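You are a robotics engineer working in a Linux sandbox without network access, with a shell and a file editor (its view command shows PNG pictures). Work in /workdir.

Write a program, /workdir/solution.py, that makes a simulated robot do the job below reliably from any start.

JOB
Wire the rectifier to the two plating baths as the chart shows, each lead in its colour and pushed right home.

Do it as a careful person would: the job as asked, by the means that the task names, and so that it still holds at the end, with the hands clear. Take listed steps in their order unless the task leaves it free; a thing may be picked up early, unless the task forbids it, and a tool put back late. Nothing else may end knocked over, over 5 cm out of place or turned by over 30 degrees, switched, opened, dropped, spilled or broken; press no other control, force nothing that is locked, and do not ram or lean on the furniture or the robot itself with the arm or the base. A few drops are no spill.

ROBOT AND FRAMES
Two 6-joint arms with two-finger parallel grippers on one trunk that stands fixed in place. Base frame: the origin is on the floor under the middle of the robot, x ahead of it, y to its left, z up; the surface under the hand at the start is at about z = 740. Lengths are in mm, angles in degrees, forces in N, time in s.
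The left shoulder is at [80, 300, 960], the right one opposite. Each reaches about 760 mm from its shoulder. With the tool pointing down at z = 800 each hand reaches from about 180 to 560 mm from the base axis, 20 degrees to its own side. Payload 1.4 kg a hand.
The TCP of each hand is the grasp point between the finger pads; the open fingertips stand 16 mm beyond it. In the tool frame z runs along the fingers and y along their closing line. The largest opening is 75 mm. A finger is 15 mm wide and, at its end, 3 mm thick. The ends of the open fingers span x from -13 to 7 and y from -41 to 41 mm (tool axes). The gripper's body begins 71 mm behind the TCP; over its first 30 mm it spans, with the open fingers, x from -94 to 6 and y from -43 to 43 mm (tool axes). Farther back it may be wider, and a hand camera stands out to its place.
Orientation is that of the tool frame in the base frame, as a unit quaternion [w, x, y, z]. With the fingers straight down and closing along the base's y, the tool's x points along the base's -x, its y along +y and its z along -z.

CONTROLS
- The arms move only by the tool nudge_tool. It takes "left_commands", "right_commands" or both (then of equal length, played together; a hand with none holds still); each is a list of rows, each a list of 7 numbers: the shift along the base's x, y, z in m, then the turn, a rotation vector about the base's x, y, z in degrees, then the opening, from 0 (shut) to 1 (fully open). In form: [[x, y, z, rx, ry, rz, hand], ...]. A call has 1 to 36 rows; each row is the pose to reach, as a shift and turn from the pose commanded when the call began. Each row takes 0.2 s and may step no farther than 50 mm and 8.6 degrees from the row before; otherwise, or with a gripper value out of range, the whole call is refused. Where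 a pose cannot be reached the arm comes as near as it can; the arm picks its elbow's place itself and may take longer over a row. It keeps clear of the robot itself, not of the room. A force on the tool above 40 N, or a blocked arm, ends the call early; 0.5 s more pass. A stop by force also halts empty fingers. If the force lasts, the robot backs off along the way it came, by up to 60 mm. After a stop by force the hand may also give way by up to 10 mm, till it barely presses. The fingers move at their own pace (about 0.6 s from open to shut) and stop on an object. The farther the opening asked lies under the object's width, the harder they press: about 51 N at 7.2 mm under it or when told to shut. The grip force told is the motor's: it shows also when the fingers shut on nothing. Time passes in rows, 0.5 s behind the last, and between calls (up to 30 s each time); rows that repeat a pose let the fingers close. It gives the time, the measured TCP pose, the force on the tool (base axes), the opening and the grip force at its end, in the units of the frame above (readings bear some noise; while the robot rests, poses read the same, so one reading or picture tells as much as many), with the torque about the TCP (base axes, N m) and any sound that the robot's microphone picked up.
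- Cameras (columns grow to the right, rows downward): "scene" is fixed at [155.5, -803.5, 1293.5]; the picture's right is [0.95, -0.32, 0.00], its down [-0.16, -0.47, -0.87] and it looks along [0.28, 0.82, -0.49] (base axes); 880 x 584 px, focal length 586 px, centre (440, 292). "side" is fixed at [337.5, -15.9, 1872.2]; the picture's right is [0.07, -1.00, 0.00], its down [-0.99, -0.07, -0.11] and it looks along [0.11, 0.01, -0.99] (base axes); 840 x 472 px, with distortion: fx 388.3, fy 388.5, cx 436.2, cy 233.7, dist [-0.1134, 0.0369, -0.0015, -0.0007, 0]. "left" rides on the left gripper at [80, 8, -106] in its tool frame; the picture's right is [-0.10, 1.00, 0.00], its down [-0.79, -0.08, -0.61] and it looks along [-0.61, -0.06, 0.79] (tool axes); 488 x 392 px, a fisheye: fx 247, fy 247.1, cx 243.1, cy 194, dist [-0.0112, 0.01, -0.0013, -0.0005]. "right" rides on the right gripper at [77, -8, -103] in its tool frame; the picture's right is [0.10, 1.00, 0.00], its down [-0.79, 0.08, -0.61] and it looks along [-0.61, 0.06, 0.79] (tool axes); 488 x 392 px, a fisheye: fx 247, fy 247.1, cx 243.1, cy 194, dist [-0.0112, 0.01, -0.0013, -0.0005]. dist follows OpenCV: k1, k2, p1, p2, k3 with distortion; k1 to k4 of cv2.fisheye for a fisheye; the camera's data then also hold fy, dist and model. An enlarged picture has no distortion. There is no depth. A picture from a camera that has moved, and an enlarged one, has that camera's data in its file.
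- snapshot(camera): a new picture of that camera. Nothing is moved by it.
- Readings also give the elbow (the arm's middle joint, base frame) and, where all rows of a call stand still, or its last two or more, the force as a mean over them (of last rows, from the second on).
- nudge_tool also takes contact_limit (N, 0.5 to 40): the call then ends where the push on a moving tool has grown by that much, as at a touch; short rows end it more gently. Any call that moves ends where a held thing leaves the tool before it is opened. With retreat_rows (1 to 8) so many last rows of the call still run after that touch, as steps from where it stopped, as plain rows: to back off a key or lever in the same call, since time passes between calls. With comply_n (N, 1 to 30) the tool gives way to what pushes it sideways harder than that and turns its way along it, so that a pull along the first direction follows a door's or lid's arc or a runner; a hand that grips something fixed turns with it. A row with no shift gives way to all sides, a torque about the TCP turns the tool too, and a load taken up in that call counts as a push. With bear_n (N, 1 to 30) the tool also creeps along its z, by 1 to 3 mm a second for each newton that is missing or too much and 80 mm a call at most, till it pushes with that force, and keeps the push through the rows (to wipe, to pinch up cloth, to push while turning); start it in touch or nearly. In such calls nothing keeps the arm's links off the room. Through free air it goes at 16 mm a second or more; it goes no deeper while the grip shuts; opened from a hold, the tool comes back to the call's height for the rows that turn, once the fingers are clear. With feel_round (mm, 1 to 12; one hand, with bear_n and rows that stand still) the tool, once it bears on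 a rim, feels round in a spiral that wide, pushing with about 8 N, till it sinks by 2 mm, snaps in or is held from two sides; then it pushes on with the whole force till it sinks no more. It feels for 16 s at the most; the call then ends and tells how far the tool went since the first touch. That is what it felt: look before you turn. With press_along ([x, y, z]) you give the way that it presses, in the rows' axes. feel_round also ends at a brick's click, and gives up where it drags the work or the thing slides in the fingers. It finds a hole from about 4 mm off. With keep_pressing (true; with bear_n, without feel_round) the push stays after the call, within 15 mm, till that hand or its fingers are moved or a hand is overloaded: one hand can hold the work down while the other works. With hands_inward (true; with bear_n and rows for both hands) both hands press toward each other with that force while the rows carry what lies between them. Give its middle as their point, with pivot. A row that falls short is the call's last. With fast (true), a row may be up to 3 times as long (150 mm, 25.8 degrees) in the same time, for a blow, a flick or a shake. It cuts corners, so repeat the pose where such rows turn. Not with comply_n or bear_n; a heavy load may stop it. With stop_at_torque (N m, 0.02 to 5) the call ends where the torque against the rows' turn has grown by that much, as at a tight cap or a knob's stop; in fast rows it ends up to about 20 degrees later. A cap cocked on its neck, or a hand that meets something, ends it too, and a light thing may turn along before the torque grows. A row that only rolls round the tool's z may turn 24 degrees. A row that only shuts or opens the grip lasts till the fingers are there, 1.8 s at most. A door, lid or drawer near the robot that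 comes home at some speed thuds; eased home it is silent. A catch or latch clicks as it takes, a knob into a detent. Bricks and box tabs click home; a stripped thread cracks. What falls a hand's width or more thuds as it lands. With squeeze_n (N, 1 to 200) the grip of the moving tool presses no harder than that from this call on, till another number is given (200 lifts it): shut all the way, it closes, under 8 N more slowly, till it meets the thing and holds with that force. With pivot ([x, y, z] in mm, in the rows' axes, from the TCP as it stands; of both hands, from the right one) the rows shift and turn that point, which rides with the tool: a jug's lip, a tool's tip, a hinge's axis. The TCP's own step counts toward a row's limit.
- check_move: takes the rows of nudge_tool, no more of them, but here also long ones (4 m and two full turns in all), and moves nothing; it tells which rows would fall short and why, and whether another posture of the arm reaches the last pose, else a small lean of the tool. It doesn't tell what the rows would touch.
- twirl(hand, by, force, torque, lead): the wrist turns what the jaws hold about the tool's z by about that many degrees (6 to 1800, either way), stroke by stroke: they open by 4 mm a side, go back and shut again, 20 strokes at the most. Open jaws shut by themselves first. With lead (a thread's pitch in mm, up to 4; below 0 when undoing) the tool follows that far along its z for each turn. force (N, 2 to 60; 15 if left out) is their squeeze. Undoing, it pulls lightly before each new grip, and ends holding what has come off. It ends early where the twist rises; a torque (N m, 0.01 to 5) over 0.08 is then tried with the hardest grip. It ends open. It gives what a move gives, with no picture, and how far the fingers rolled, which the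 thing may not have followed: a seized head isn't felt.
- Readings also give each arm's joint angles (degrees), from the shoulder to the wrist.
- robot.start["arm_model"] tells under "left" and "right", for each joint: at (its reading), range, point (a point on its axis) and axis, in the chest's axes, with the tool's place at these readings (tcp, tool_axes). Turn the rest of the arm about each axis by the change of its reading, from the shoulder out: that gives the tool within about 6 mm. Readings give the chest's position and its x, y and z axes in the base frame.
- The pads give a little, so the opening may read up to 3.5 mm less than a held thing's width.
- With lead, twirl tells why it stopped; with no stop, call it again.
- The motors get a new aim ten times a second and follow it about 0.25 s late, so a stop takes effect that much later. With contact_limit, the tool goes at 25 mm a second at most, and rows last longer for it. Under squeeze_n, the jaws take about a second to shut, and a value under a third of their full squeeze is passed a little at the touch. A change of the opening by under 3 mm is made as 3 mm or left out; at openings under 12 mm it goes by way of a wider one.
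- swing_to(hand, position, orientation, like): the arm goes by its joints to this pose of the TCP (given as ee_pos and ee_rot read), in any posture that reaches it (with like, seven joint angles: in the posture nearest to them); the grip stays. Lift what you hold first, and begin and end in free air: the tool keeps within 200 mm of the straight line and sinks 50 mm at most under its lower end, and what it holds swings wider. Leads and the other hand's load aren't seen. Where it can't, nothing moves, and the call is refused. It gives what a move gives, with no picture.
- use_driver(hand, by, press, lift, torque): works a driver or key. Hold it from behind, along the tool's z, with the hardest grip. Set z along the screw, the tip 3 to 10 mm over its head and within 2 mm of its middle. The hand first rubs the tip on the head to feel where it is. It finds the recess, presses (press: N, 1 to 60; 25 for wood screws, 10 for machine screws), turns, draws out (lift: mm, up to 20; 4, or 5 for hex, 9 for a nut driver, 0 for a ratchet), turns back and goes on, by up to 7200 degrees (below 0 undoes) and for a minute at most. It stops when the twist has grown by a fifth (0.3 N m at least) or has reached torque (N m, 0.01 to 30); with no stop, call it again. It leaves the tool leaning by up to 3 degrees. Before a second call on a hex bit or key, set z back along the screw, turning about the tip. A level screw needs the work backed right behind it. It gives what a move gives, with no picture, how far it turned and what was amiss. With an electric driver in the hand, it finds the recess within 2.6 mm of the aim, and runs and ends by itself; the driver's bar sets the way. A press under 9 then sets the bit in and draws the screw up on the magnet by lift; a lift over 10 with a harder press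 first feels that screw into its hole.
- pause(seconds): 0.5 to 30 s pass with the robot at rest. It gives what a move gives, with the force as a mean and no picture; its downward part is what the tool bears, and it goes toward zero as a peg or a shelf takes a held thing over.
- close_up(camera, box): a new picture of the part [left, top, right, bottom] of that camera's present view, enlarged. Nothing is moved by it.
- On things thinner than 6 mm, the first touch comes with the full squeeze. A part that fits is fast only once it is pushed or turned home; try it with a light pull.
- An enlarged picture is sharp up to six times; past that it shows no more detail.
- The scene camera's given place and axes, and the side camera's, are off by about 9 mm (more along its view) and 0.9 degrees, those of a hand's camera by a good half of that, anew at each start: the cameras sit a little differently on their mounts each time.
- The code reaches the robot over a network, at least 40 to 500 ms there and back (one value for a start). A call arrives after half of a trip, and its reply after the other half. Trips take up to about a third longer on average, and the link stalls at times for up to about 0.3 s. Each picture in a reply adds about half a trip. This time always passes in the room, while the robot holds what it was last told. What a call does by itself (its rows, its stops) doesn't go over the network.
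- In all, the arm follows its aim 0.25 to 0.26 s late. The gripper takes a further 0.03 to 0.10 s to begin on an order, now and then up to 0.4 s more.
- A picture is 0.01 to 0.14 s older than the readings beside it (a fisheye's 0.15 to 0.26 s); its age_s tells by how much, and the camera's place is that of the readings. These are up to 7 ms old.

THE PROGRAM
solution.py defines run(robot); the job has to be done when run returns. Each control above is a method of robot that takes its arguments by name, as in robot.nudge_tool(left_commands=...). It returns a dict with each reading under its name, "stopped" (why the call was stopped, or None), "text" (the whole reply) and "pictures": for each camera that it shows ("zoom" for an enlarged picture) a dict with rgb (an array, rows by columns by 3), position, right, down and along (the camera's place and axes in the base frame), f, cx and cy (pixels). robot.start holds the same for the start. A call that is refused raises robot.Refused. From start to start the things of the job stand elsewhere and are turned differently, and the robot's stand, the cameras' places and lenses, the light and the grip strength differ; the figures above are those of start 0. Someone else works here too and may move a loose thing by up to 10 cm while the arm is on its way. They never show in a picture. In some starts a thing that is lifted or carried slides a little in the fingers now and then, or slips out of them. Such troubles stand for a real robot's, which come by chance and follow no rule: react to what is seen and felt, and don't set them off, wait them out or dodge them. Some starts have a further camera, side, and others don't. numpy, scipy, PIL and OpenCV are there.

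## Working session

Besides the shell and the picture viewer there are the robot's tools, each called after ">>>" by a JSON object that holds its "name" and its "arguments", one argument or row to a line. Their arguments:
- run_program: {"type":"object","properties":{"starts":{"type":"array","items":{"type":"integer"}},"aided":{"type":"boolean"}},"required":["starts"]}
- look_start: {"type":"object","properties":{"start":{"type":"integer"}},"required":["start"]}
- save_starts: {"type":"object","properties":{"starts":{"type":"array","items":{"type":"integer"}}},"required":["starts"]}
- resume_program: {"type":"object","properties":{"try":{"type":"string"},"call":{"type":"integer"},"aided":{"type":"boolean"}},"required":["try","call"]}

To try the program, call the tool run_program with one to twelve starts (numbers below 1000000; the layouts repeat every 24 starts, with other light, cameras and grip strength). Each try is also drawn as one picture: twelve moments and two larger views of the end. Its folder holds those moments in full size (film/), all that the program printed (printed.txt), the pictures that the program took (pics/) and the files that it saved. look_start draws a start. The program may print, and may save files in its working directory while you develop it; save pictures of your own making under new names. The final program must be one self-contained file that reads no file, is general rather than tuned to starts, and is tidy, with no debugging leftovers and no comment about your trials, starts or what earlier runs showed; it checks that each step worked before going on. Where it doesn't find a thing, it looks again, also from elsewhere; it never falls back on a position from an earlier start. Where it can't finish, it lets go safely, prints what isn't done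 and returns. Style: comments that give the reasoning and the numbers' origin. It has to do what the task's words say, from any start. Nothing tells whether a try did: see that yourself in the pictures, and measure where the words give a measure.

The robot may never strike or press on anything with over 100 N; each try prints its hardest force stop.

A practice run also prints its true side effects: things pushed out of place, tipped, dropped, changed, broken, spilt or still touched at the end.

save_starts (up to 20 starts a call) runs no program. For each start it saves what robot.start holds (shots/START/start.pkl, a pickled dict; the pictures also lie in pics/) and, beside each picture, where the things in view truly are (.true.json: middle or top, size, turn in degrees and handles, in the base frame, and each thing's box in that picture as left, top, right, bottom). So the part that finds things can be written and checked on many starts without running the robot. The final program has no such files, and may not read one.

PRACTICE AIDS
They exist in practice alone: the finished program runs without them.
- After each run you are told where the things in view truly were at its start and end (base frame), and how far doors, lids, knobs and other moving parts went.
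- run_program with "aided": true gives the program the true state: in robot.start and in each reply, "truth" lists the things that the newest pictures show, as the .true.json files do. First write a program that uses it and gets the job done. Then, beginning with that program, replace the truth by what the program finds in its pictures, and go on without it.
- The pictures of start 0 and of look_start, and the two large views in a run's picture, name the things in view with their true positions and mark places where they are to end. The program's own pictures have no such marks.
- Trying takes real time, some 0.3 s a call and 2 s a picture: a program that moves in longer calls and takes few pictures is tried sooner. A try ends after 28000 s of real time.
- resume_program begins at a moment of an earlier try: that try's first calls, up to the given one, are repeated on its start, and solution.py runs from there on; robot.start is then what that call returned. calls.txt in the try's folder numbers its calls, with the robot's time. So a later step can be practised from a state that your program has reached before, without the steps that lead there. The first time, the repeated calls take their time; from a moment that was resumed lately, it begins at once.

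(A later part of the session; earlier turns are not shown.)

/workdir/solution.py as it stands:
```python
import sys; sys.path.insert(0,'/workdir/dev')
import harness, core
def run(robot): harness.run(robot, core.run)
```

```bash
cd /workdir && ls dev dev/parts && wc -l dev/parts/*.py && cat dev/build.py && cat dev/parts/a_head.py
```

```text
dev:
__pycache__
ba0.py
build.py
cache.py
cal0.pkl
cal0.py
cal20.pkl
cal7.pkl
collect1.py
core.py
ev1.py
ev2.py
ev3.py
fit0.py
fit1.py
harness.py
lib0.py
parts
plot.py
probes.py
rob1.py
sheet.py
sock0.py
zs.py

dev/parts:
a_head.py
b_arm.py
c_survey.py
d_sight.py
e_room.py
f_job.py
  109 dev/parts/a_head.py
  354 dev/parts/b_arm.py
  240 dev/parts/c_survey.py
  161 dev/parts/d_sight.py
   76 dev/parts/e_room.py
  383 dev/parts/f_job.py
 1323 total
import sys,glob
src='\n\n'.join(open(f).read() for f in sorted(glob.glob('/workdir/dev/parts/*.py')))
open('/workdir/dev/core.py','w').write(src)
if len(sys.argv)>1 and sys.argv[1]=='final': open('/workdir/solution.py','w').write(''.join(l for l in src.splitlines(True) if '#dbg' not in l))
elif len(sys.argv)>1:
    entry=sys.argv[2] if len(sys.argv)>2 else 'core'
    open('/workdir/solution.py','w').write(f"import sys; sys.path.insert(0,'/workdir/dev')\nimport harness, {entry}\ndef run(robot): harness.run(robot, {entry}.run)\n")
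"""Wires the rectifier to the two plating baths with five banana-plug leads.

The arms first calibrate themselves on the row of sockets and on the plugs. Then, end by end, one
hand takes a plug from behind and holds it before its socket, the other hand's camera looks on from
the side, and the plug is lined up and pushed straight in until it snaps home.

Lengths are in mm and forces in N. Headings, tilts and rolls are in degrees, joint angles in radians.
"""
import itertools
from collections import namedtuple

import cv2
import numpy as np
from scipy import ndimage
from scipy.optimize import least_squares
from scipy.spatial.distance import cdist
from scipy.spatial.transform import Rotation

# ---------------------------------------------------------------------------------------------------
# The things of the job. Their sizes were triangulated from hand-camera pictures; where they stand is
# found anew in each run.
# ---------------------------------------------------------------------------------------------------
BENCH = 740.0

# The three units are screwed down with their panels in one plane. Each socket: its colour and how
# far it lies to the left of the rectifier's middle.
SOCKETS = {
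    "degreasing anode": ("red", 321.5), "degreasing work": ("black", 251.3),
    "A+": ("red", 112.5), "A-": ("black", 56.25), "B+": ("red", 0.0), "B-": ("black", -56.25),
    "temp": ("yellow", -112.5),
    "gold probe": ("yellow", -238.0), "gold work": ("black", -296.3), "gold anode": ("red", -354.6),
}
UNITS = ((203, 375), (-147, 147), (-403, -198))     # from where to where each reaches along the row
UNIT_HEIGHT = 126.0
SOCKET_HEIGHT = 45.5
DISC_RADIUS = 11.2      # the coloured disc round each hole
RING_RADIUS = 2.7       # the bright metal rim of the hole

# The lines of the chart: the lead's colour and the two sockets that it joins.
CHART = (
    ("red", "A+", "degreasing anode"),
    ("black", "A-", "degreasing work"),
    ("red", "B+", "gold anode"),
    ("black", "B-", "gold work"),
    ("yellow", "temp", "gold probe"),
)
COLOURS = ("red", "black", "yellow")

# A plug, measured from the middle of its square body: the body is 30 x 12 x 12, the pin 18 x 4, and
# a sleeve of 10 leads into the cord.
BODY_HALF, BODY_RADIUS = 15.0, 6.0
PIN_LENGTH, PIN_RADIUS = 18.0, 2.0
TIP, TAIL = BODY_HALF + PIN_LENGTH, 25.0
CORD_LENGTH = 450.0
PLUG_Z = BENCH + BODY_RADIUS

DBG = lambda *a: None; DBG_OFFSET = lambda *a: 0  #dbg
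UP = np.array([0.0, 0.0, 1.0])
TOOL_DOWN = np.diag([-1.0, 1.0, -1.0])


class Trouble(Exception):
    """A step did not work; the message says which."""


def unit(v):
    v = np.asarray(v, float)
    return v / np.linalg.norm(v, axis=-1, keepdims=True)


def distance(a, b):
    return float(np.linalg.norm(np.subtract(a, b)))


def turn(vector):
    """The rotation matrix of a rotation vector."""
    return cv2.Rodrigues(np.asarray(vector, float))[0]


def turn_vector(matrix):
    return Rotation.from_matrix(matrix).as_rotvec()


def wrap(degrees):
    return (degrees + 180.0) % 360.0 - 180.0


def level(heading):
    """The level unit vector with this heading."""
    return np.array([np.cos(np.radians(heading)), np.sin(np.radians(heading)), 0.0])


def heading_of(v):
    return float(np.degrees(np.arctan2(v[1], v[0])))


def attitude(heading, tilt, roll=0.0):
    """Tool axes with the fingers swung forward from straight down by tilt, then rolled about the heading."""
    h, t, r = np.radians([heading, tilt, roll])
    return turn([0, 0, h]) @ turn([r, 0, 0]) @ turn([0, -t, 0]) @ TOOL_DOWN


def round_kernel(size):
    return cv2.getStructuringElement(cv2.MORPH_ELLIPSE, (int(size) | 1, int(size) | 1))


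def ramp(x, low, high):
    """0 at low, 1 at high, straight between."""
    return np.clip((x - low) / (high - low), 0.0, 1.0)
```

```bash
cd /workdir && cat dev/parts/b_arm.py
```

```text
# ---------------------------------------------------------------------------------------------------
# Cameras and arms
# ---------------------------------------------------------------------------------------------------
class View:
    """A picture of a hand camera (fisheye or enlarged) with the camera's place and axes."""

    def __init__(self, picture, place, axes):
        self.rgb = picture["rgb"]
        self.place, self.axes = place, axes
        self.focal = np.array([picture["f"], picture.get("fy", picture["f"])])
        self.centre = np.array([picture["cx"], picture["cy"]])
        self.fisheye = picture["dist"] if picture.get("model") == "fisheye" else None

    def _stretch(self, angle):
        return 1 + sum(k * angle ** (2 * i + 2) for i, k in enumerate(self.fisheye))

    def project(self, points):
        local = (np.asarray(points, float) - self.place) @ self.axes
        if self.fisheye is None:
            scale = 1 / np.maximum(local[..., 2], 1e-3)
        else:
            off_axis = np.hypot(local[..., 0], local[..., 1]) + 1e-9
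            angle = np.arctan2(off_axis, local[..., 2])
            scale = angle * self._stretch(angle) / off_axis
        return local[..., :2] * scale[..., None] * self.focal + self.centre

    def shows(self, points):
        pixels = self.project(points)
        return bool(np.all(pixels > 0) and np.all(pixels < self.rgb.shape[1::-1]))

    def bearing(self, pixels):
        """The unit rays through pixels, in the camera's own axes."""
        x = (np.asarray(pixels, float) - self.centre) / self.focal
        radius = np.linalg.norm(x, axis=-1, keepdims=True) + 1e-9
        angle = np.arctan(radius)
        if self.fisheye is not None:
            for _ in range(5):
                angle = radius / self._stretch(angle)
        return np.concatenate([x * np.sin(angle) / radius, np.cos(angle)], -1)

    def meet(self, pixels, point, normal):
        """Where the rays through pixels meet a plane; those that point away from it end far off."""
        rays = self.bearing(pixels) @ self.axes.T
        gap = (point - self.place) @ normal
        return self.place + rays * (abs(gap) / np.maximum(np.sign(gap) * rays @ normal, 1e-3))[..., None]

    def sample(self, points, image=None):
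        """The picture (or another image of its size) read at a grid of points; 0 outside it."""
        pixels = self.project(points).astype(np.float32)
        image = self.rgb if image is None else image
        return cv2.remap(image.astype(np.float32), pixels[..., 0], pixels[..., 1], cv2.INTER_LINEAR)


class Chain:
    """The nominal kinematics of one arm, from robot.start["arm_model"]."""

    JOINTS = [0, 1, 3, 4, 5, 6]     # the third of the seven readings belongs to no moving joint

    def __init__(self, model, chest):
        self.at = np.radians(model["at"])[self.JOINTS]
        self.range = np.radians(model["range"])[self.JOINTS]
        self.points = np.array(model["point"])[self.JOINTS] + chest
        self.axes = unit(np.array(model["axis"])[self.JOINTS])
        self.tcp = np.array(model["tcp"]) + chest
        self.tool = Rotation.from_matrix(np.array(model["tool_axes"]).T).as_matrix()

        # The last two axes cross in the wrist, and the three before them are parallel. So the arm
        # is a plane linkage on a turntable, which can be solved in closed form.
        base, shoulder, elbow, knuckle = self.points[:4]
        wrist = self.points[5] + self.axes[5] * ((self.points[4] - self.points[5]) @ self.axes[5])
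        self.wrist = self.tool.T @ (wrist - self.tcp)
        self.links = distance(elbow, shoulder), distance(knuckle, elbow), distance(wrist, knuckle)
        self.shoulder = distance(shoulder[:2], base[:2]), shoulder[2]
        self.zero = self._angles(self.tcp, self.tool)
        across, back = unit(np.cross(UP, wrist - base)), -self.tool[:, 2]
        self.signs = np.sign(np.sum(self.axes * [UP, across, across, across, np.cross(across, back), back], 1))
        self.range[2, 0] = self.at[2] - self.zero[2] + np.radians(15)     # the elbow is never quite stretched

    def forward(self, q):
        """The TCP, the tool's axes, and a point and the direction of each joint's axis."""
        rotation, shift, points, axes = np.eye(3), np.zeros(3), [], []
        for point, axis, angle in zip(self.points, self.axes, q - self.at):
            points.append(rotation @ point + shift)
            axes.append(rotation @ axis)
            rotation = rotation @ turn(axis * angle)
            shift = points[-1] - rotation @ point
        return rotation @ self.tcp + shift, rotation @ self.tool, np.array(points), np.array(axes)

    def jacobian(self, q):
        tcp, _, points, axes = self.forward(q)
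        return np.vstack([np.cross(axes, tcp - points).T, axes.T])

    def _angles(self, tcp, tool):
        upper, fore, hand = self.links
        wrist = tcp + tool @ self.wrist
        out = wrist - self.points[0]
        swing = np.arctan2(out[1], out[0])
        m = turn([0, 0, -swing]) @ tool @ TOOL_DOWN
        pitch, yaw, roll = np.arctan2(m[0, 2], m[2, 2]), np.arcsin(-m[1, 2]), np.arctan2(m[1, 0], m[1, 1])
        r = np.hypot(out[0], out[1]) + hand * np.sin(pitch) - self.shoulder[0]
        z = wrist[2] + hand * np.cos(pitch) - self.shoulder[1]
        bend = np.arccos(np.clip((r * r + z * z - upper ** 2 - fore ** 2) / (2 * upper * fore), -1, 1))
        lean = np.arctan2(r, z) - np.arctan2(fore * np.sin(bend), upper + fore * np.cos(bend))
        return np.array([swing, lean, bend, pitch - lean - bend, yaw, roll])

    def inverse(self, tcp, tool):
        return self.at + self.signs * (self._angles(np.asarray(tcp, float), tool) - self.zero)

    def margin(self, tcp, tool):
        """Degrees left to the nearest joint stop at this pose; below 0 it is out of reach."""
        q = self.inverse(tcp, tool)
        return float(np.degrees(np.minimum(q - self.range[:, 0], self.range[:, 1] - q).min()))


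# The joints' readings, and which side (-1 to 1) of its play the first joint rests against. The other
# joints are held to one side by gravity.
Posture = namedtuple("Posture", "q play")


class Arm:
    """One arm with its camera. Poses given to it and by it are true ones, as far as it is calibrated."""

    # Measured by ramping each joint's command to and fro in free air: how far a joint trails its
    # command through friction, how far it hangs off it, and the first joint's play to each side.
    FRICTION = np.radians([0.22, 0.75, 0.55, 0.35, 0.40, 0.40])
    DROOP = np.radians([0.0, -0.08, -0.15, 0.05, 0.0, 0.0])
    PLAY = np.radians(0.15)
    # N mm per radian of lag; with these a push against a wall leaves the readings where they are.
    STIFFNESS = 1000.0 * np.array([80, 80, 80, 10, 10, 10])

    # The calibration's unknowns and the spread expected of each: joint offsets, sag (per m of lever
    # of the hand's weight), the base's shift and turn, the camera's shift and turn on its mount.
    SPREAD = np.r_[[0.02] * 3, [0.045] * 3, [0.0, 0.02, 0.02, 0.06, 0.06, 0.0], [12, 8, 8], [0.006, 0.02, 0.006],
                   [8] * 3, [0.009] * 3]
    USUAL_SAG = np.array([0.0, 0.02, 0.015, 0.04, 0.11, 0.0])
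    # The corners of the open fingers that stand out in the hand's own camera, in tool axes.
    FINGERTIPS = np.array([[7.0, 39.65, 16.0], [7.0, -39.65, 16.0]])

    def __init__(self, rig, hand):
        start = rig.robot.start
        self.rig, self.hand = rig, hand
        self.side = 1 if hand == "left" else -1
        self.chain = Chain(start["arm_model"][hand], np.array(start["chest position"]))
        self.lens = start["pictures"][hand]
        self.mount = (self.chain.tool.T @ (self.lens["position"] - self.chain.tcp),
                      self.chain.tool.T @ np.array([self.lens[k] for k in ("right", "down", "along")]).T)
        self.errors = np.zeros(len(self.SPREAD))
        self.posture = Posture(self.chain.at, 0.0)
        self.command = self.chain.at    # the joint angles of the pose last commanded
        self.opening = self.width = 75.0

    # ---- where it is
    def read(self, reply):
        """Takes in a reply. The joints are told to 0.1 degree (1 mm), so the TCP's reading refines them."""
        q = np.radians(reply[self.hand + "_joint angles"])[Chain.JOINTS]
        w, x, y, z = reply[self.hand + "_ee_rot"]
        tcp, tool = self.chain.forward(q)[:2]
        miss = np.r_[reply[self.hand + "_ee_pos"] - tcp,
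                     turn_vector(Rotation.from_quat([x, y, z, w]).as_matrix() @ tool.T)]
        weight = 1 / np.r_[[0.06] * 3, [6e-4] * 3]
        q = q + np.linalg.lstsq(np.vstack([self.chain.jacobian(q) * weight[:, None], np.eye(6) / 5e-4]),
                                np.r_[miss * weight, np.zeros(6)], rcond=None)[0]
        self.posture = self._moved(self.posture, q)
        self.width = reply[self.hand + "_grip_width"]

    def _moved(self, posture, q):
        return Posture(q, np.clip(posture.play + (q[0] - posture.q[0]) / self.PLAY, -1, 1))

    def pose(self, posture=None):
        """The true TCP and tool axes, now or at another posture."""
        q, play = self.posture if posture is None else posture
        e = self.errors * self.SPREAD
        tcp, tool, points, axes = self.chain.forward(q)
        lever = (tcp + tool @ (self.chain.wrist + [0, 0, 70]) - points) / 1000
        load = lever[:, 0] * axes[:, 1] - lever[:, 1] * axes[:, 0]
        q = q + e[:6] + (self.USUAL_SAG + e[6:12]) * load
        q[0] -= play * self.PLAY
        tcp, tool = self.chain.forward(q)[:2]
        lean, base = turn(e[15:18]), self.chain.points[0]
        return lean @ (tcp - base) + base + e[12:15], lean @ tool

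    def camera_mount(self):
        e = self.errors * self.SPREAD
        return self.mount[0] + e[18:21], turn(e[21:24]) @ self.mount[1]

    def camera(self, posture=None):
        (tcp, tool), (place, axes) = self.pose(posture), self.camera_mount()
        return tcp + tool @ place, tool @ axes

    def joints_for(self, tcp, tool):
        """The readings at which the tool truly has this pose, with the play at its middle."""
        q = self.chain.inverse(tcp, tool)
        for _ in range(4):
            got, got_tool = self.pose(Posture(q, 0.0))
            step = np.linalg.lstsq(self.chain.jacobian(q), np.r_[tcp - got, turn_vector(tool @ got_tool.T)],
                                   rcond=None)[0]
            q = q + step * min(1.0, 0.2 / (np.abs(step).max() + 1e-9))
        return np.clip(q, *self.chain.range.T)

    def reaches(self, tcp, tool):
        if self.chain.margin(tcp, tool) < -10:
            return False
        q = self.joints_for(tcp, tool)
        return np.abs(q - self.chain.range.T).min() > np.radians(3) and distance(self.pose((q, 0))[0], tcp) < 1

    def parking(self):
        """A pose high up on the arm's own side, clear of the work and of the other arm."""
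        return np.array([270.0, 430.0 * self.side, 1020.0]), attitude(0, 10)

    # ---- looking
    def sees(self, view, points):
        """Which points lie on the open side of the line through the fingertips in this arm's view."""
        place, axes = self.camera_mount()
        normal = unit(np.cross(*(self.FINGERTIPS - place))) @ axes
        return unit(points - view.place) @ view.axes @ normal * np.sign(normal[1]) < -0.01

    def snapshot(self):
        picture = self.rig.call("snapshot", camera=self.hand)["pictures"][self.hand]
        return View(picture, *self.camera())

    def enlarge(self, box):
        picture = self.rig.call("close_up", camera=self.hand, box=[int(round(v)) for v in box])
        return View(picture["pictures"]["zoom"], *self.camera())

    def look_at(self, point, radius):
        """An enlarged picture of what lies within radius of a point."""
        wide = View(self.lens, *self.camera())
        size = np.array(wide.rgb.shape[1::-1])
        half = np.clip(wide.focal[0] * radius / distance(point, wide.place), 20, 150)
        middle = np.clip(wide.project(point), half, size - half)
        return self.enlarge([*(middle - half), *(middle + half)])

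    # ---- moving
    def swing(self, tcp, tool):
        """A move to an absolute pose, after which the commanded pose is known for certain."""
        q = self.joints_for(tcp, tool)
        tcp, tool = self.chain.forward(q)[:2]
        x, y, z, w = Rotation.from_matrix(tool).as_quat().tolist()
        self.rig.call("swing_to", hand=self.hand, position=tcp.tolist(), orientation=[w, x, y, z])
        self.command = q

    def send(self, commands, opening=None):
        """Plays joint commands as rows and returns the reply's text."""
        self.opening = self.opening if opening is None else opening
        text = ""
        for first in range(0, len(commands), 36):
            start, start_tool = self.chain.forward(self.command)[:2]
            rows = []
            for q in commands[first:first + 36]:
                tcp, tool = self.chain.forward(q)[:2]
                rows.append(np.r_[(tcp - start) / 1000, np.degrees(turn_vector(tool @ start_tool.T)),
                                  self.opening / 75].tolist())
            reply = self.rig.call("nudge_tool", **{self.hand + "_commands": rows})
            text += reply["text"]
            self.command = q
            if reply["stopped"]:
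                self.command = self.posture.q
                raise Stopped(reply["stopped"], text)
        return text

    def _rows_between(self, a, b, pace):
        """Joint steps from a to b, none longer than pace mm or pace / 5 degrees at the tool."""
        poses = [self.chain.forward(a + (b - a) * s)[:2] for s in np.linspace(0, 1, 5)]
        longest = max(max(distance(p0, p1), 5 * np.degrees(np.linalg.norm(turn_vector(r1 @ r0.T))))
                      for (p0, r0), (p1, r1) in zip(poses, poses[1:]))
        count = max(1, int(np.ceil(4 * longest / pace)))
        return [a + (b - a) * (i + 1) / count for i in range(count)]

    def follow(self, path, opening=None):
        """Goes through joint angles, commanding each joint ahead by what its friction and play take."""
        posture, commands = self.posture, [self.command]
        lag = np.clip(self.command - posture.q, -0.025, 0.025)
        for q in path:
            swing = q[0] - posture.q[0] + posture.play * self.PLAY
            q = q + np.eye(6)[0] * self.PLAY * (np.sign(swing) if abs(swing) > 4e-4 else posture.play)
            step = q - posture.q
            lag = lag + ramp(np.abs(step), 0, np.radians(0.1)) * (np.sign(step) * self.FRICTION + self.DROOP - lag)
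            commands += self._rows_between(commands[-1], q + lag, 41)
            posture = self._moved(posture, q)
            if abs(q[0] - path[-1][0]) > 3 * self.PLAY:
                self.posture = posture      # the next reading is reached from this side
        return self.send(commands[1:], opening)

    def line(self, start, end, pace=30.0):
        """Joint angles along the straight way between two poses, pace mm apart."""
        swing = turn_vector(end[1] @ start[1].T)
        count = int(np.ceil(max(1, distance(start[0], end[0]) / pace, np.degrees(np.linalg.norm(swing)) / 6)))
        return [self.joints_for(start[0] + (end[0] - start[0]) * s, turn(swing * s) @ start[1])
                for s in np.arange(1, count + 1) / count]

    def arc(self, start, end):
        """Joint angles from pose to pose with each joint turning evenly."""
        return self._rows_between(self.joints_for(*start), self.joints_for(*end), 33)

    def travel(self, tcp, tool, opening=None):
        return self.follow(self.arc(self.pose(), (tcp, tool)), opening)

    def glide(self, tcp, tool, pace=15.0, opening=None):
        return self.follow(self.line(self.pose(), (tcp, tool), pace), opening)

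    def settle(self, tcp, tool, along, tolerance):
        """Goes to a pose and, as the joints stick and slip, corrects what it misses across a direction."""
        for _ in range(5):
            self.glide(tcp, tool, 8)
            if np.linalg.norm(np.cross(tcp - self.pose()[0], along)) < tolerance:
                break

    def grip(self, opening):
        """Opens or shuts in place; the rows outlast the fingers' delay and their 0.6 s of travel."""
        return self.send([self.command] * 4, opening)

    def press(self, tcp, tool, force, pace=12.0):
        """Holds a pose while pushing with a force vector.

        The wrist is eight times softer than the shoulder, so a command that is merely shifted ahead
        bends the wrist and drags the tip downward. Each joint is instead given the lag at which it
        bears its own share of the force.
        """
        q = self.joints_for(tcp, tool)
        q[0] += self.posture.play * self.PLAY
        jacobian = self.chain.jacobian(q)
        rates = np.linalg.lstsq(jacobian, np.r_[force / max(1.0, np.linalg.norm(force)), 0, 0, 0], rcond=None)[0]
        lag = force @ jacobian[:3] / self.STIFFNESS + np.clip(rates / 5e-4, -1, 1) * self.FRICTION + self.DROOP
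        return self.send(self._rows_between(self.command, q + lag, pace))


class Stopped(Trouble):
    """The robot ended a move early."""

    def __init__(self, reason, text):
        super().__init__(reason)
        self.text = text


class Rig:
    """The robot's two arms, kept up to date from every reply."""

    def __init__(self, robot):
        self.robot = robot
        self.arms = [Arm(self, "left"), Arm(self, "right")]

    def call(self, control, **arguments):
        reply = getattr(self.robot, control)(**arguments)
        if "left_ee_pos" in reply:
            for arm in self.arms:
                arm.read(reply)
        return reply

    def other(self, arm):
        return self.arms[arm is self.arms[0]]

    def rest(self):
        """A picture is up to 0.26 s older than its readings, so the arms come to rest before one."""
        self.call("pause", seconds=0.5)
```

```bash
cd /workdir && cat dev/parts/f_job.py
```

```text
# ---------------------------------------------------------------------------------------------------
# Taking hold of a plug
# ---------------------------------------------------------------------------------------------------
# The fingers' front edges slope at 45 degrees. Tilted by 37 they stand nearly upright, which keeps
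# the hand off the panel, and the camera behind them still clears the bench.
TILT = 37.0
OPENING = 22.0      # 5 mm to spare on each side, yet narrow enough to get in between neighbours
HOVER = 55.0

# How the hand stands to the plug. A yaw of 180 takes it from the pin's side.
Hold = namedtuple("Hold", "tilt yaw roll")


def hold_cost(hold):
    return (hold.roll / 16) ** 2 + (wrap(2 * hold.yaw) / 20) ** 2


# Where reach or a panel forbids a square hold, the fingers come askew and right the plug as they shut.
PLUGGING_HOLDS = sorted((Hold(TILT, yaw, roll) for yaw in (0, 7, -7, 14, -14, 21, -21)
                         for roll in (0, 8, -8, 16, -16, 23, -23, 30, -30)), key=hold_cost)
SHIFTING_HOLDS = sorted((Hold(tilt, yaw + skew, roll) for tilt in (10, TILT) for yaw in (0, 180) for skew in (0, 20, -20)
                         for roll in (0, 16, -16, 30, -30, 38, -38)), key=hold_cost)


def holding_pose(plug, hold, lift=0.0):
    """The hand's pose that holds a lying plug, fingertips 1 mm over the bench, or lift mm back from there."""
    heading, yaw, roll = np.radians([heading_of(plug.axis), hold.yaw, hold.roll])
    frame = turn([0, 0, heading]) @ turn([roll, 0, 0]) @ turn([0, 0, yaw])
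    tool = frame @ attitude(0, hold.tilt)
    # The fingers' lowest corners go as far past the plug's axis as the lower one has room for.
    depth = (BODY_RADIUS - 1 - 9.5 * abs(np.sin(roll))) / np.cos(roll)
    # The pads bear about 4 mm ahead of those corners. Holding 6 mm behind the body's middle leaves
    # 14 mm of it standing out beyond the fingers.
    corner = plug.middle - 6 * plug.axis + frame @ [-4, 0, lift - depth]
    return corner - tool @ Arm.FINGERTIPS.mean(0), tool


# A plug in the fingers: its pin's tip in tool axes, and the tilt of the hand that sets the pin level.
Grip = namedtuple("Grip", "tip tilt")
USUAL_GRIP = Grip(Arm.FINGERTIPS.mean(0) + attitude(0, TILT).T @ [TIP + 10, 0, BODY_RADIUS - 1], TILT)

# One end of a lead, the socket for it, its other end if that is known, and how little this is wished for.
Task = namedtuple("Task", "plug socket mate cost")
# How a task is taken on; if not direct, the plug is only shifted to a better place.
Plan = namedtuple("Plan", "task arm hold direct cost")


# ---------------------------------------------------------------------------------------------------
# The job
# ---------------------------------------------------------------------------------------------------
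class Job:
    ROUNDS = 36         # ten plugs, and room for shifting, slips and misses
    CARRY_BEFORE, CARRY_HEIGHT = 125.0, 78.0    # of the TCP: the pin passes over the plugs that are in
    STAND_OFF = 14.0    # from there the onlooker sees the pin against the white panel, beside the disc

    def __init__(self, rig):
        self.rig = rig
        self.seated = []        # the sockets whose plugs are home
        self.setbacks = []      # the places where taking a plug has failed
        self.last_seen = {}
        self.row = self.room = self.bench = None

    def run(self):
        self.row = Survey(self.rig).run()
        self.room = Room(self.rig, self.row, self.seated)
        for round_number in range(self.ROUNDS):
            if len(self.seated) == len(SOCKETS):
                break
            try:
                self.look_over(round_number)
                self.carry_out(self.choose())
            except Trouble as trouble:
                print(f"Starting this step over: {trouble}.")
                self.let_go()

    # ---- deciding
    def look_over(self, round_number):
        """Maps the bench, from a slightly different place each time so that nothing stays hidden."""
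        spread = (250, 215, 285)[round_number % 3]
        self.raise_hands(lambda arm: (self.row.place(200, spread * arm.side, 290), attitude(0, 10)))
        self.rig.rest()
        self.bench = BenchMap(self.row, [arm.look_at(self.row.place(135, left * arm.side, 0), 180)
                                         for arm in self.rig.arms for left in (spread - 115, spread + 110)])

    def seated_plug(self, name):
        return Plug(SOCKETS[name][0], self.row.socket(name) - BODY_HALF * self.row.inward, self.row.inward, 1.0)

    def tasks(self, colour):
        """What may be done next with the leads of a colour. One lead is finished before its twin is begun."""
        lines = [line[1:] for line in CHART if line[0] == colour and not set(line[1:]) <= set(self.seated)]
        begun = [(a, b) for line in lines for a, b in (line, line[::-1]) if a in self.seated]
        plugs = self.bench.plugs(colour, 2 * len(lines) - len(begun)) if lines else []
        ends = plugs + [self.seated_plug(name) for name, _ in begun]
        leads = self.pair_up(colour, plugs, ends) if len(lines) > 1 else [ends] if len(ends) == 2 else []
        print(colour, [(p.middle[:2].round(), round(heading_of(p.axis)), round(p.score, 2)) for p in plugs])  #dbg
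        if begun:
            return [Task(plug, begun[0][1], mate, -1.0) for plug, mate in leads if mate is ends[-1]]
        # The lead farther left takes the line farther left, and so do its ends, so that cords do not loop.
        lines.sort(key=lambda line: SOCKETS[line[1]][1])
        leads.sort(key=lambda lead: sum(self.row.leftward(plug.middle) for plug in lead))
        tasks = []
        for lead, line in zip(leads, lines):
            lead = sorted(lead, key=lambda plug: self.row.leftward(plug.middle))
            line = sorted(line, key=lambda name: SOCKETS[name][1])
            nearness = min(self.row.before(plug.middle) for plug in lead) / 40
            tasks += [Task(plug, name, mate, nearness) for plug, name, mate in zip(lead, line, lead[::-1])]
        return tasks

    def pair_up(self, colour, plugs, ends):
        """Which ends of two leads of one colour belong together."""
        costs = {}
        for i, plug in enumerate(plugs):
            for j, cost in enumerate(self.bench.cord_costs(plug, ends)):
                costs.setdefault((min(i, j), max(i, j)), []).append(cost)
        costs = {pair: np.mean(both_ways) for pair, both_ways in costs.items() if pair[0] != pair[1]}
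        print('   pairs', {k: round(float(v)) for k, v in costs.items()})  #dbg
        # Two plugs that were seen to be one lead, and have not stirred since, are still one.
        for pair in costs:
            if any(cdist([ends[k].middle for k in pair], lead).min(1).max() < 12 for lead in self.last_seen.get(colour, [])):
                costs[pair] = min(costs[pair], 4) - 3
        if len(ends) == 4:
            options = [[(0, k), tuple(sorted({1, 2, 3} - {k}))] for k in (1, 2, 3)]
            pairs = min(options, key=lambda option: sum(costs[pair] for pair in option))
        else:
            pairs = sorted(costs, key=costs.get)[:1]
        if min((costs[pair] for pair in pairs), default=99) > 15:
            return []
        leads = [[ends[k] for k in pair] for pair in pairs]
        self.last_seen[colour] = [[plug.middle for plug in lead] for lead in leads]
        return leads

    def find_hold(self, arm, plug, holds):
        for hold in holds:
            poses = [holding_pose(plug, hold, lift) for lift in (0, HOVER / 2, HOVER)]
            if arm.reaches(*poses[0]) and arm.reaches(*poses[-1]) and all(
                    self.room.clearance(*pose, OPENING) > 2 for pose in poses):
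                return hold
        return None

    def plugging_pose(self, hole, roll, grip, depth):
        """The hand's pose with the pin level and its tip so deep in the hole."""
        tool = attitude(self.row.heading, grip.tilt, roll)
        return hole + depth * self.row.inward - tool @ grip.tip, tool

    def plugging_roll(self, arm, name):
        """Rolling the hand about the pin, toward its own shoulder, lets it reach farther across."""
        for roll in np.array([0, -12, -24]) * arm.side:
            # Pushing takes some reach beyond the pin's length.
            if all(arm.reaches(*self.plugging_pose(self.row.socket(name), roll, USUAL_GRIP, depth)) for depth in (-80, 50)):
                return roll
        return None

    def plan(self, task):
        plans = []
        for arm in self.rig.arms:
            roll = self.plugging_roll(arm, task.socket)
            hold = None if roll is None else self.find_hold(arm, task.plug, PLUGGING_HOLDS)
            if hold:
                stretch = distance(arm.chain.points[0], self.row.socket(task.socket)) / 200
                plans.append(Plan(task, arm, hold, True, task.cost + hold_cost(hold) + abs(roll) / 12 + stretch))
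        return min(plans, key=lambda plan: plan.cost, default=None)

    def plan_shift(self, task):
        plans = [Plan(task, arm, hold, False, task.cost + hold_cost(hold) + 9) for arm in self.rig.arms
                 for hold in [self.find_hold(arm, task.plug, SHIFTING_HOLDS)] if hold]
        return min(plans, key=lambda plan: plan.cost, default=None)

    def choose(self):
        plans = [self.plan(task) or self.plan_shift(task) for colour in COLOURS for task in self.tasks(colour)]
        plans = [plan._replace(cost=plan.cost + 2 * self.setbacks_at(plan.task.plug)) for plan in plans if plan]
        if not plans:
            raise Trouble("no loose plug is in sight and in reach")
        for p in sorted(plans, key=lambda plan: plan.cost): print('   plan', p.task.plug.middle[:2].round(), p.task.socket, p.arm.hand, tuple(p.hold), p.direct, round(p.cost, 1))  #dbg
        return min(plans, key=lambda plan: plan.cost)

    def setbacks_at(self, plug):
        return sum(distance(place, plug.middle) < 20 for place in self.setbacks)

    # ---- fetching
    def carry_out(self, plan):
        task, arm = plan.task, plan.arm
        other = self.rig.other(arm)
        self.room.move(other, *other.parking(), 75)
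        hold = self.pick(arm, task.plug, plan.hold, PLUGGING_HOLDS if plan.direct else SHIFTING_HOLDS)
        if plan.direct and self.plug_in(arm, task.socket):
            self.seated.append(task.socket)
            print(f"The {task.plug.colour} plug is home in {task.socket}.")
        else:
            self.lay_down(arm, task, hold)

    def pick(self, arm, plug, hold, holds):
        # If an earlier try here failed, the fingers stay higher, above a cord that may lie alongside.
        lift = (0.0, 3.5, 1.5)[self.setbacks_at(plug) % 3]
        self.setbacks.append(plug.middle)
        arm.grip(OPENING)
        self.room.move(arm, *holding_pose(plug, hold, HOVER), OPENING)
        self.rig.rest()
        view = arm.look_at(plug.middle, 60)
        seen = plug  #dbg
        plug = find_lying_plug(view, tints(view, plug.middle), plug.colour, plug.middle, 12,
                               heading_of(plug.axis) + np.arange(-20, 21, 10))
        print('   hover', plug.middle - seen.middle, round(wrap(heading_of(plug.axis) - heading_of(seen.axis)), 1), round(plug.score, 2)); DBG('hover', view, plug)  #dbg
        hold = self.find_hold(arm, plug, holds) if plug.score > 0.5 else None
        if not hold:
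            raise Trouble(f"the {plug.colour} plug is not where it was seen")
        arm.settle(*holding_pose(plug, hold, 16), UP, 1.2)
        arm.glide(*holding_pose(plug, hold, lift), 5)
        print('   down', attitude(heading_of(plug.axis), 0).T @ (arm.pose()[0] - holding_pose(plug, hold, lift)[0]) * [-1, 1, -1], tuple(hold))  #dbg
        arm.grip(0)
        print('   shut', attitude(heading_of(plug.axis), 0).T @ (arm.pose()[0] - holding_pose(plug, hold, lift)[0]) * [-1, 1, -1], arm.width)  #dbg
        self.check_held(arm)
        # Drawing the plug back as it rises slips it out from under any cord that lies across it.
        tcp, tool = holding_pose(plug, hold, 6)
        drawn = (tcp - 30 * plug.axis - max(0.0, 30 * -plug.axis @ self.row.inward) * self.row.inward, tool)
        if not arm.reaches(*drawn) or self.room.clearance(*drawn, 12) < 2:
            drawn = (tcp, tool)
        raised = (drawn[0] + holding_pose(plug, hold, HOVER)[0] - tcp, tool)
        arm.follow(arm.line(arm.pose(), drawn, 10) + arm.line(drawn, raised, 15))
        self.check_held(arm)
        return hold

    @staticmethod
    def check_held(arm):
        """The 12 mm body reads 11 between the pads; a sleeve reads less, a cord caught with it more."""
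        if not 10.0 < arm.width < 12.3:
            raise Trouble(f"the {arm.hand} hand does not hold a plug squarely ({arm.width} mm)")

    def carry(self, arm, tcp, tool):
        """Carries a plug low over the bench to a pose, first drawing away from the panels."""
        start = arm.pose()
        out = (self.row.place(max(self.row.before(start[0]), self.CARRY_BEFORE), self.row.leftward(start[0]),
                              self.CARRY_HEIGHT), start[1])
        over = (np.r_[tcp[:2], BENCH + self.CARRY_HEIGHT], tool)
        arm.follow(arm.line(start, out, 20) + arm.line(out, over, 20))
        self.check_held(arm)

    def lay_down(self, arm, task, hold):
        """Lays the held plug on a bare spot from which it can be taken to its socket."""
        hold = Hold(hold.tilt, 180 * round(hold.yaw / 180), 0)
        tcp, tool = arm.pose()
        heading = heading_of(-tool[:, 0]) - hold.yaw
        clutter = cv2.GaussianBlur(self.bench.sheet[..., :BRASS].max(-1), (0, 0), 12)
        spots = []
        for before, aside, swing in itertools.product(range(110, 231, 30), range(-320, 321, 40), range(-180, 180, 30)):
            plug = task.plug._replace(middle=self.row.place(before, self.row.leftward(tcp) + aside, BODY_RADIUS),
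                                      axis=level(heading + swing))
            toward_mate = task.mate.middle - plug.middle
            if task.mate.middle[2] < PLUG_Z + 10 or np.linalg.norm(toward_mate) < CORD_LENGTH - 30:
                spots.append((20 * self.bench.read(clutter, plug.middle[None])[0] + abs(aside) / 150 + abs(swing) / 90
                              + unit(toward_mate) @ plug.axis, plug))
        spots = [plug for _, plug in sorted(spots, key=lambda spot: spot[0])]
        spot = None
        for plug in (plug for plug in spots if self.find_hold(arm, plug, [hold])):
            spot = spot or plug
            if any(self.plugging_roll(taker, task.socket) is not None and self.find_hold(taker, plug, PLUGGING_HOLDS[:1])
                   for taker in self.rig.arms):
                spot = plug
                break
        if spot is None:
            raise Trouble("there is no place to lay the plug down")
        print('   lay down', spot.middle, heading_of(spot.axis))  #dbg
        self.carry(arm, *holding_pose(spot, hold))
        arm.glide(*holding_pose(spot, hold, 1.5), 10)
        arm.grip(OPENING)
        arm.glide(*holding_pose(spot, hold, HOVER))

    # ---- plugging
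    def plug_in(self, arm, name):
        """True once the plug is home and let go; False with the plug still held, clear of the panel."""
        hole, roll, grip = self.row.socket(name), self.plugging_roll(arm, name), USUAL_GRIP
        gate = self.plugging_pose(hole + 20 * UP, roll, grip, 47 - self.CARRY_BEFORE)
        self.carry(arm, *gate)
        arm.glide(*self.plugging_pose(hole, roll, grip, -self.STAND_OFF), 12)
        onlooker = self.post_onlooker(arm, hole)
        # Across the panel the aim rests on the calibration alone, so a miss is followed by tries to each side.
        for aside in (0.0, 1.5, -1.5, 0.0):
            grip, aim = self.line_up(arm, onlooker, name, roll, grip)
            if grip is None:
                break
            aim = aim + DBG_OFFSET(self, name, aside)  #dbg
            if self.push_home(arm, aim + aside * self.row.left, roll, grip):
                self.release(arm)
                DBG('home', onlooker.look_at(hole - 22 * self.row.inward, 45), self.seated_plug(name))  #dbg
                return True
            arm.glide(*self.plugging_pose(aim, roll, grip, -self.STAND_OFF), 5)
        arm.glide(*gate, 12)
        return False

    def post_onlooker(self, arm, hole):
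        """Sets the other hand where its camera sees the pin from the side, over the neighbouring plugs."""
        onlooker = self.rig.other(arm)
        for away, angle in itertools.product((380, 430, 490), (55, 63, 47)):
            heading = self.row.heading - angle * onlooker.side
            tool = attitude(heading, 32)
            tcp = hole - 22 * self.row.inward + away * unit(UP / 3 - level(heading)) - tool @ (onlooker.mount[0] * [1, 0, 1])
            if onlooker.reaches(tcp, tool) and self.room.gap_between_arms(onlooker, onlooker.joints_for(tcp, tool), 75) > 45:
                self.room.move(onlooker, tcp, tool, 75)
                print('   onlooker', away, angle)  #dbg
                return onlooker
        raise Trouble(f"the {onlooker.hand} hand has no place to look on from")

    def line_up(self, arm, onlooker, name, roll, grip):
        """Measures how the plug sits in the fingers, and where the hole is as the same picture has it."""
        hole, colour = self.row.socket(name), SOCKETS[name][0]
        for _ in range(3):
            self.rig.rest()
            self.check_held(arm)
            view = onlooker.look_at(hole - 22 * self.row.inward, 45)
            tint = tints(view, hole)
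            tcp, tool = arm.pose()
            plane = (tool @ attitude(0, TILT).T).T[::2]     # ahead and up, midway between the pads
            plug = match_plug(view, tint, colour, tcp + tool @ USUAL_GRIP.tip - TIP * plane[0], plane, 14,
                              range(-48, 49, 6), 0.5, rear=4)
            angle = heading_of(plane @ plug.axis)
            plug = match_plug(view, tint, colour, plug.middle, plane, 1.6, angle + np.arange(-4, 4.1), 0.2, rear=4)
            seen = Grip(tool.T @ (plug.middle + TIP * plug.axis - tcp), TILT - heading_of(plane @ plug.axis))
            disc, clarity = find_disc(view, tint, colour, self.row, hole)
            aim = np.r_[hole[:2], disc[2]] if clarity > 0.5 else hole
            print('   held', attitude(0, TILT) @ (seen.tip - USUAL_GRIP.tip), round(seen.tilt, 1), round(plug.score, 2), 'disc', disc - hole, round(clarity, 2)); DBG('held', view, plug, disc); DBG('own', arm.look_at(hole, 18), None, hole)  #dbg
            if plug.score < 0.5 or abs(seen.tilt - TILT) > 14 or self.room.clearance(
                    *self.plugging_pose(aim, roll, seen, PIN_LENGTH), 12) < 0:
                break
            if distance(seen.tip, grip.tip) < 4:
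                return seen, aim
            grip = seen
            arm.glide(*self.plugging_pose(aim, roll, grip, -self.STAND_OFF), 5)
        return None, None

    def push_home(self, arm, aim, roll, grip):
        inward = self.row.inward

        def depth():
            tcp, tool = arm.pose()
            return (tcp + tool @ grip.tip - aim) @ inward

        arm.settle(*self.plugging_pose(aim, roll, grip, -4), inward, 0.6)
        print('   lined', arm.pose()[0] + arm.pose()[1] @ grip.tip - aim)  #dbg
        home, force, log = False, 0.0, ''
        while force < 22 and not home:
            force += 2 if depth() > -2 else 0
            home = "snap" in arm.press(*self.plugging_pose(aim, roll, grip, min(depth() + 2, PIN_LENGTH)), max(force, 1) * inward)
            log += f' {force:.0f}:{depth():.1f}' + (str((arm.pose()[0] + arm.pose()[1] @ grip.tip - aim)[1:].round(1)) if force in (2, 8) or home else '')  #dbg
            if force >= 8 and depth() < 4.5:
                break
        print('   push', log, home)  #dbg
        arm.press(*self.plugging_pose(aim, roll, grip, depth() - force / 4), 0 * inward, 25)
        return home

    def release(self, arm):
        """Opens and leaves upward and back, which takes the fingers off the plug without touching its cord."""
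        arm.grip(OPENING + 4)
        tcp, tool = arm.pose()
        arm.glide(tcp + tool @ attitude(0, TILT).T @ [-25, 0, 45], tool, 12)

    # ---- clearing off
    def raise_hands(self, pose_for):
        """The hand that is farther out on its own side goes first, and so makes room for the other."""
        for arm in sorted(self.rig.arms, key=lambda arm: arm.side * (arm.pose()[0] - pose_for(arm)[0])[1]):
            self.room.move(arm, *pose_for(arm), max(arm.opening, OPENING))

    def let_go(self):
        """Sets down whatever a hand still holds, and lifts the hands off the bench."""
        for arm in self.rig.arms:
            tcp, tool = arm.pose()
            if arm.opening == 0 and arm.width > 2 and tcp[2] > BENCH + 30:
                tcp = self.row.place(max(self.row.before(tcp), 110), self.row.leftward(tcp), tcp[2] - BENCH)
                arm.glide(tcp, tool, 10)
                tcp = np.r_[tcp[:2], BENCH + 23]
                arm.glide(tcp, tool, 10)
            arm.grip(max(arm.opening, OPENING + 4))
            if tcp[2] < BENCH + 70:
                arm.glide(tcp + HOVER * unit(np.cross(tool[:, 1], np.cross(UP, tool[:, 1]))), tool)


def run(robot):
    job = Job(Rig(robot))
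    try:
        job.run()
        job.raise_hands(Arm.parking)
    except Trouble as trouble:
        print(f"Stopped: {trouble}.")
    missing = [name for name in SOCKETS if name not in job.seated]
    print(f"Not done: no plug in {', '.join(missing)}." if missing else "All five leads are plugged in.")
```

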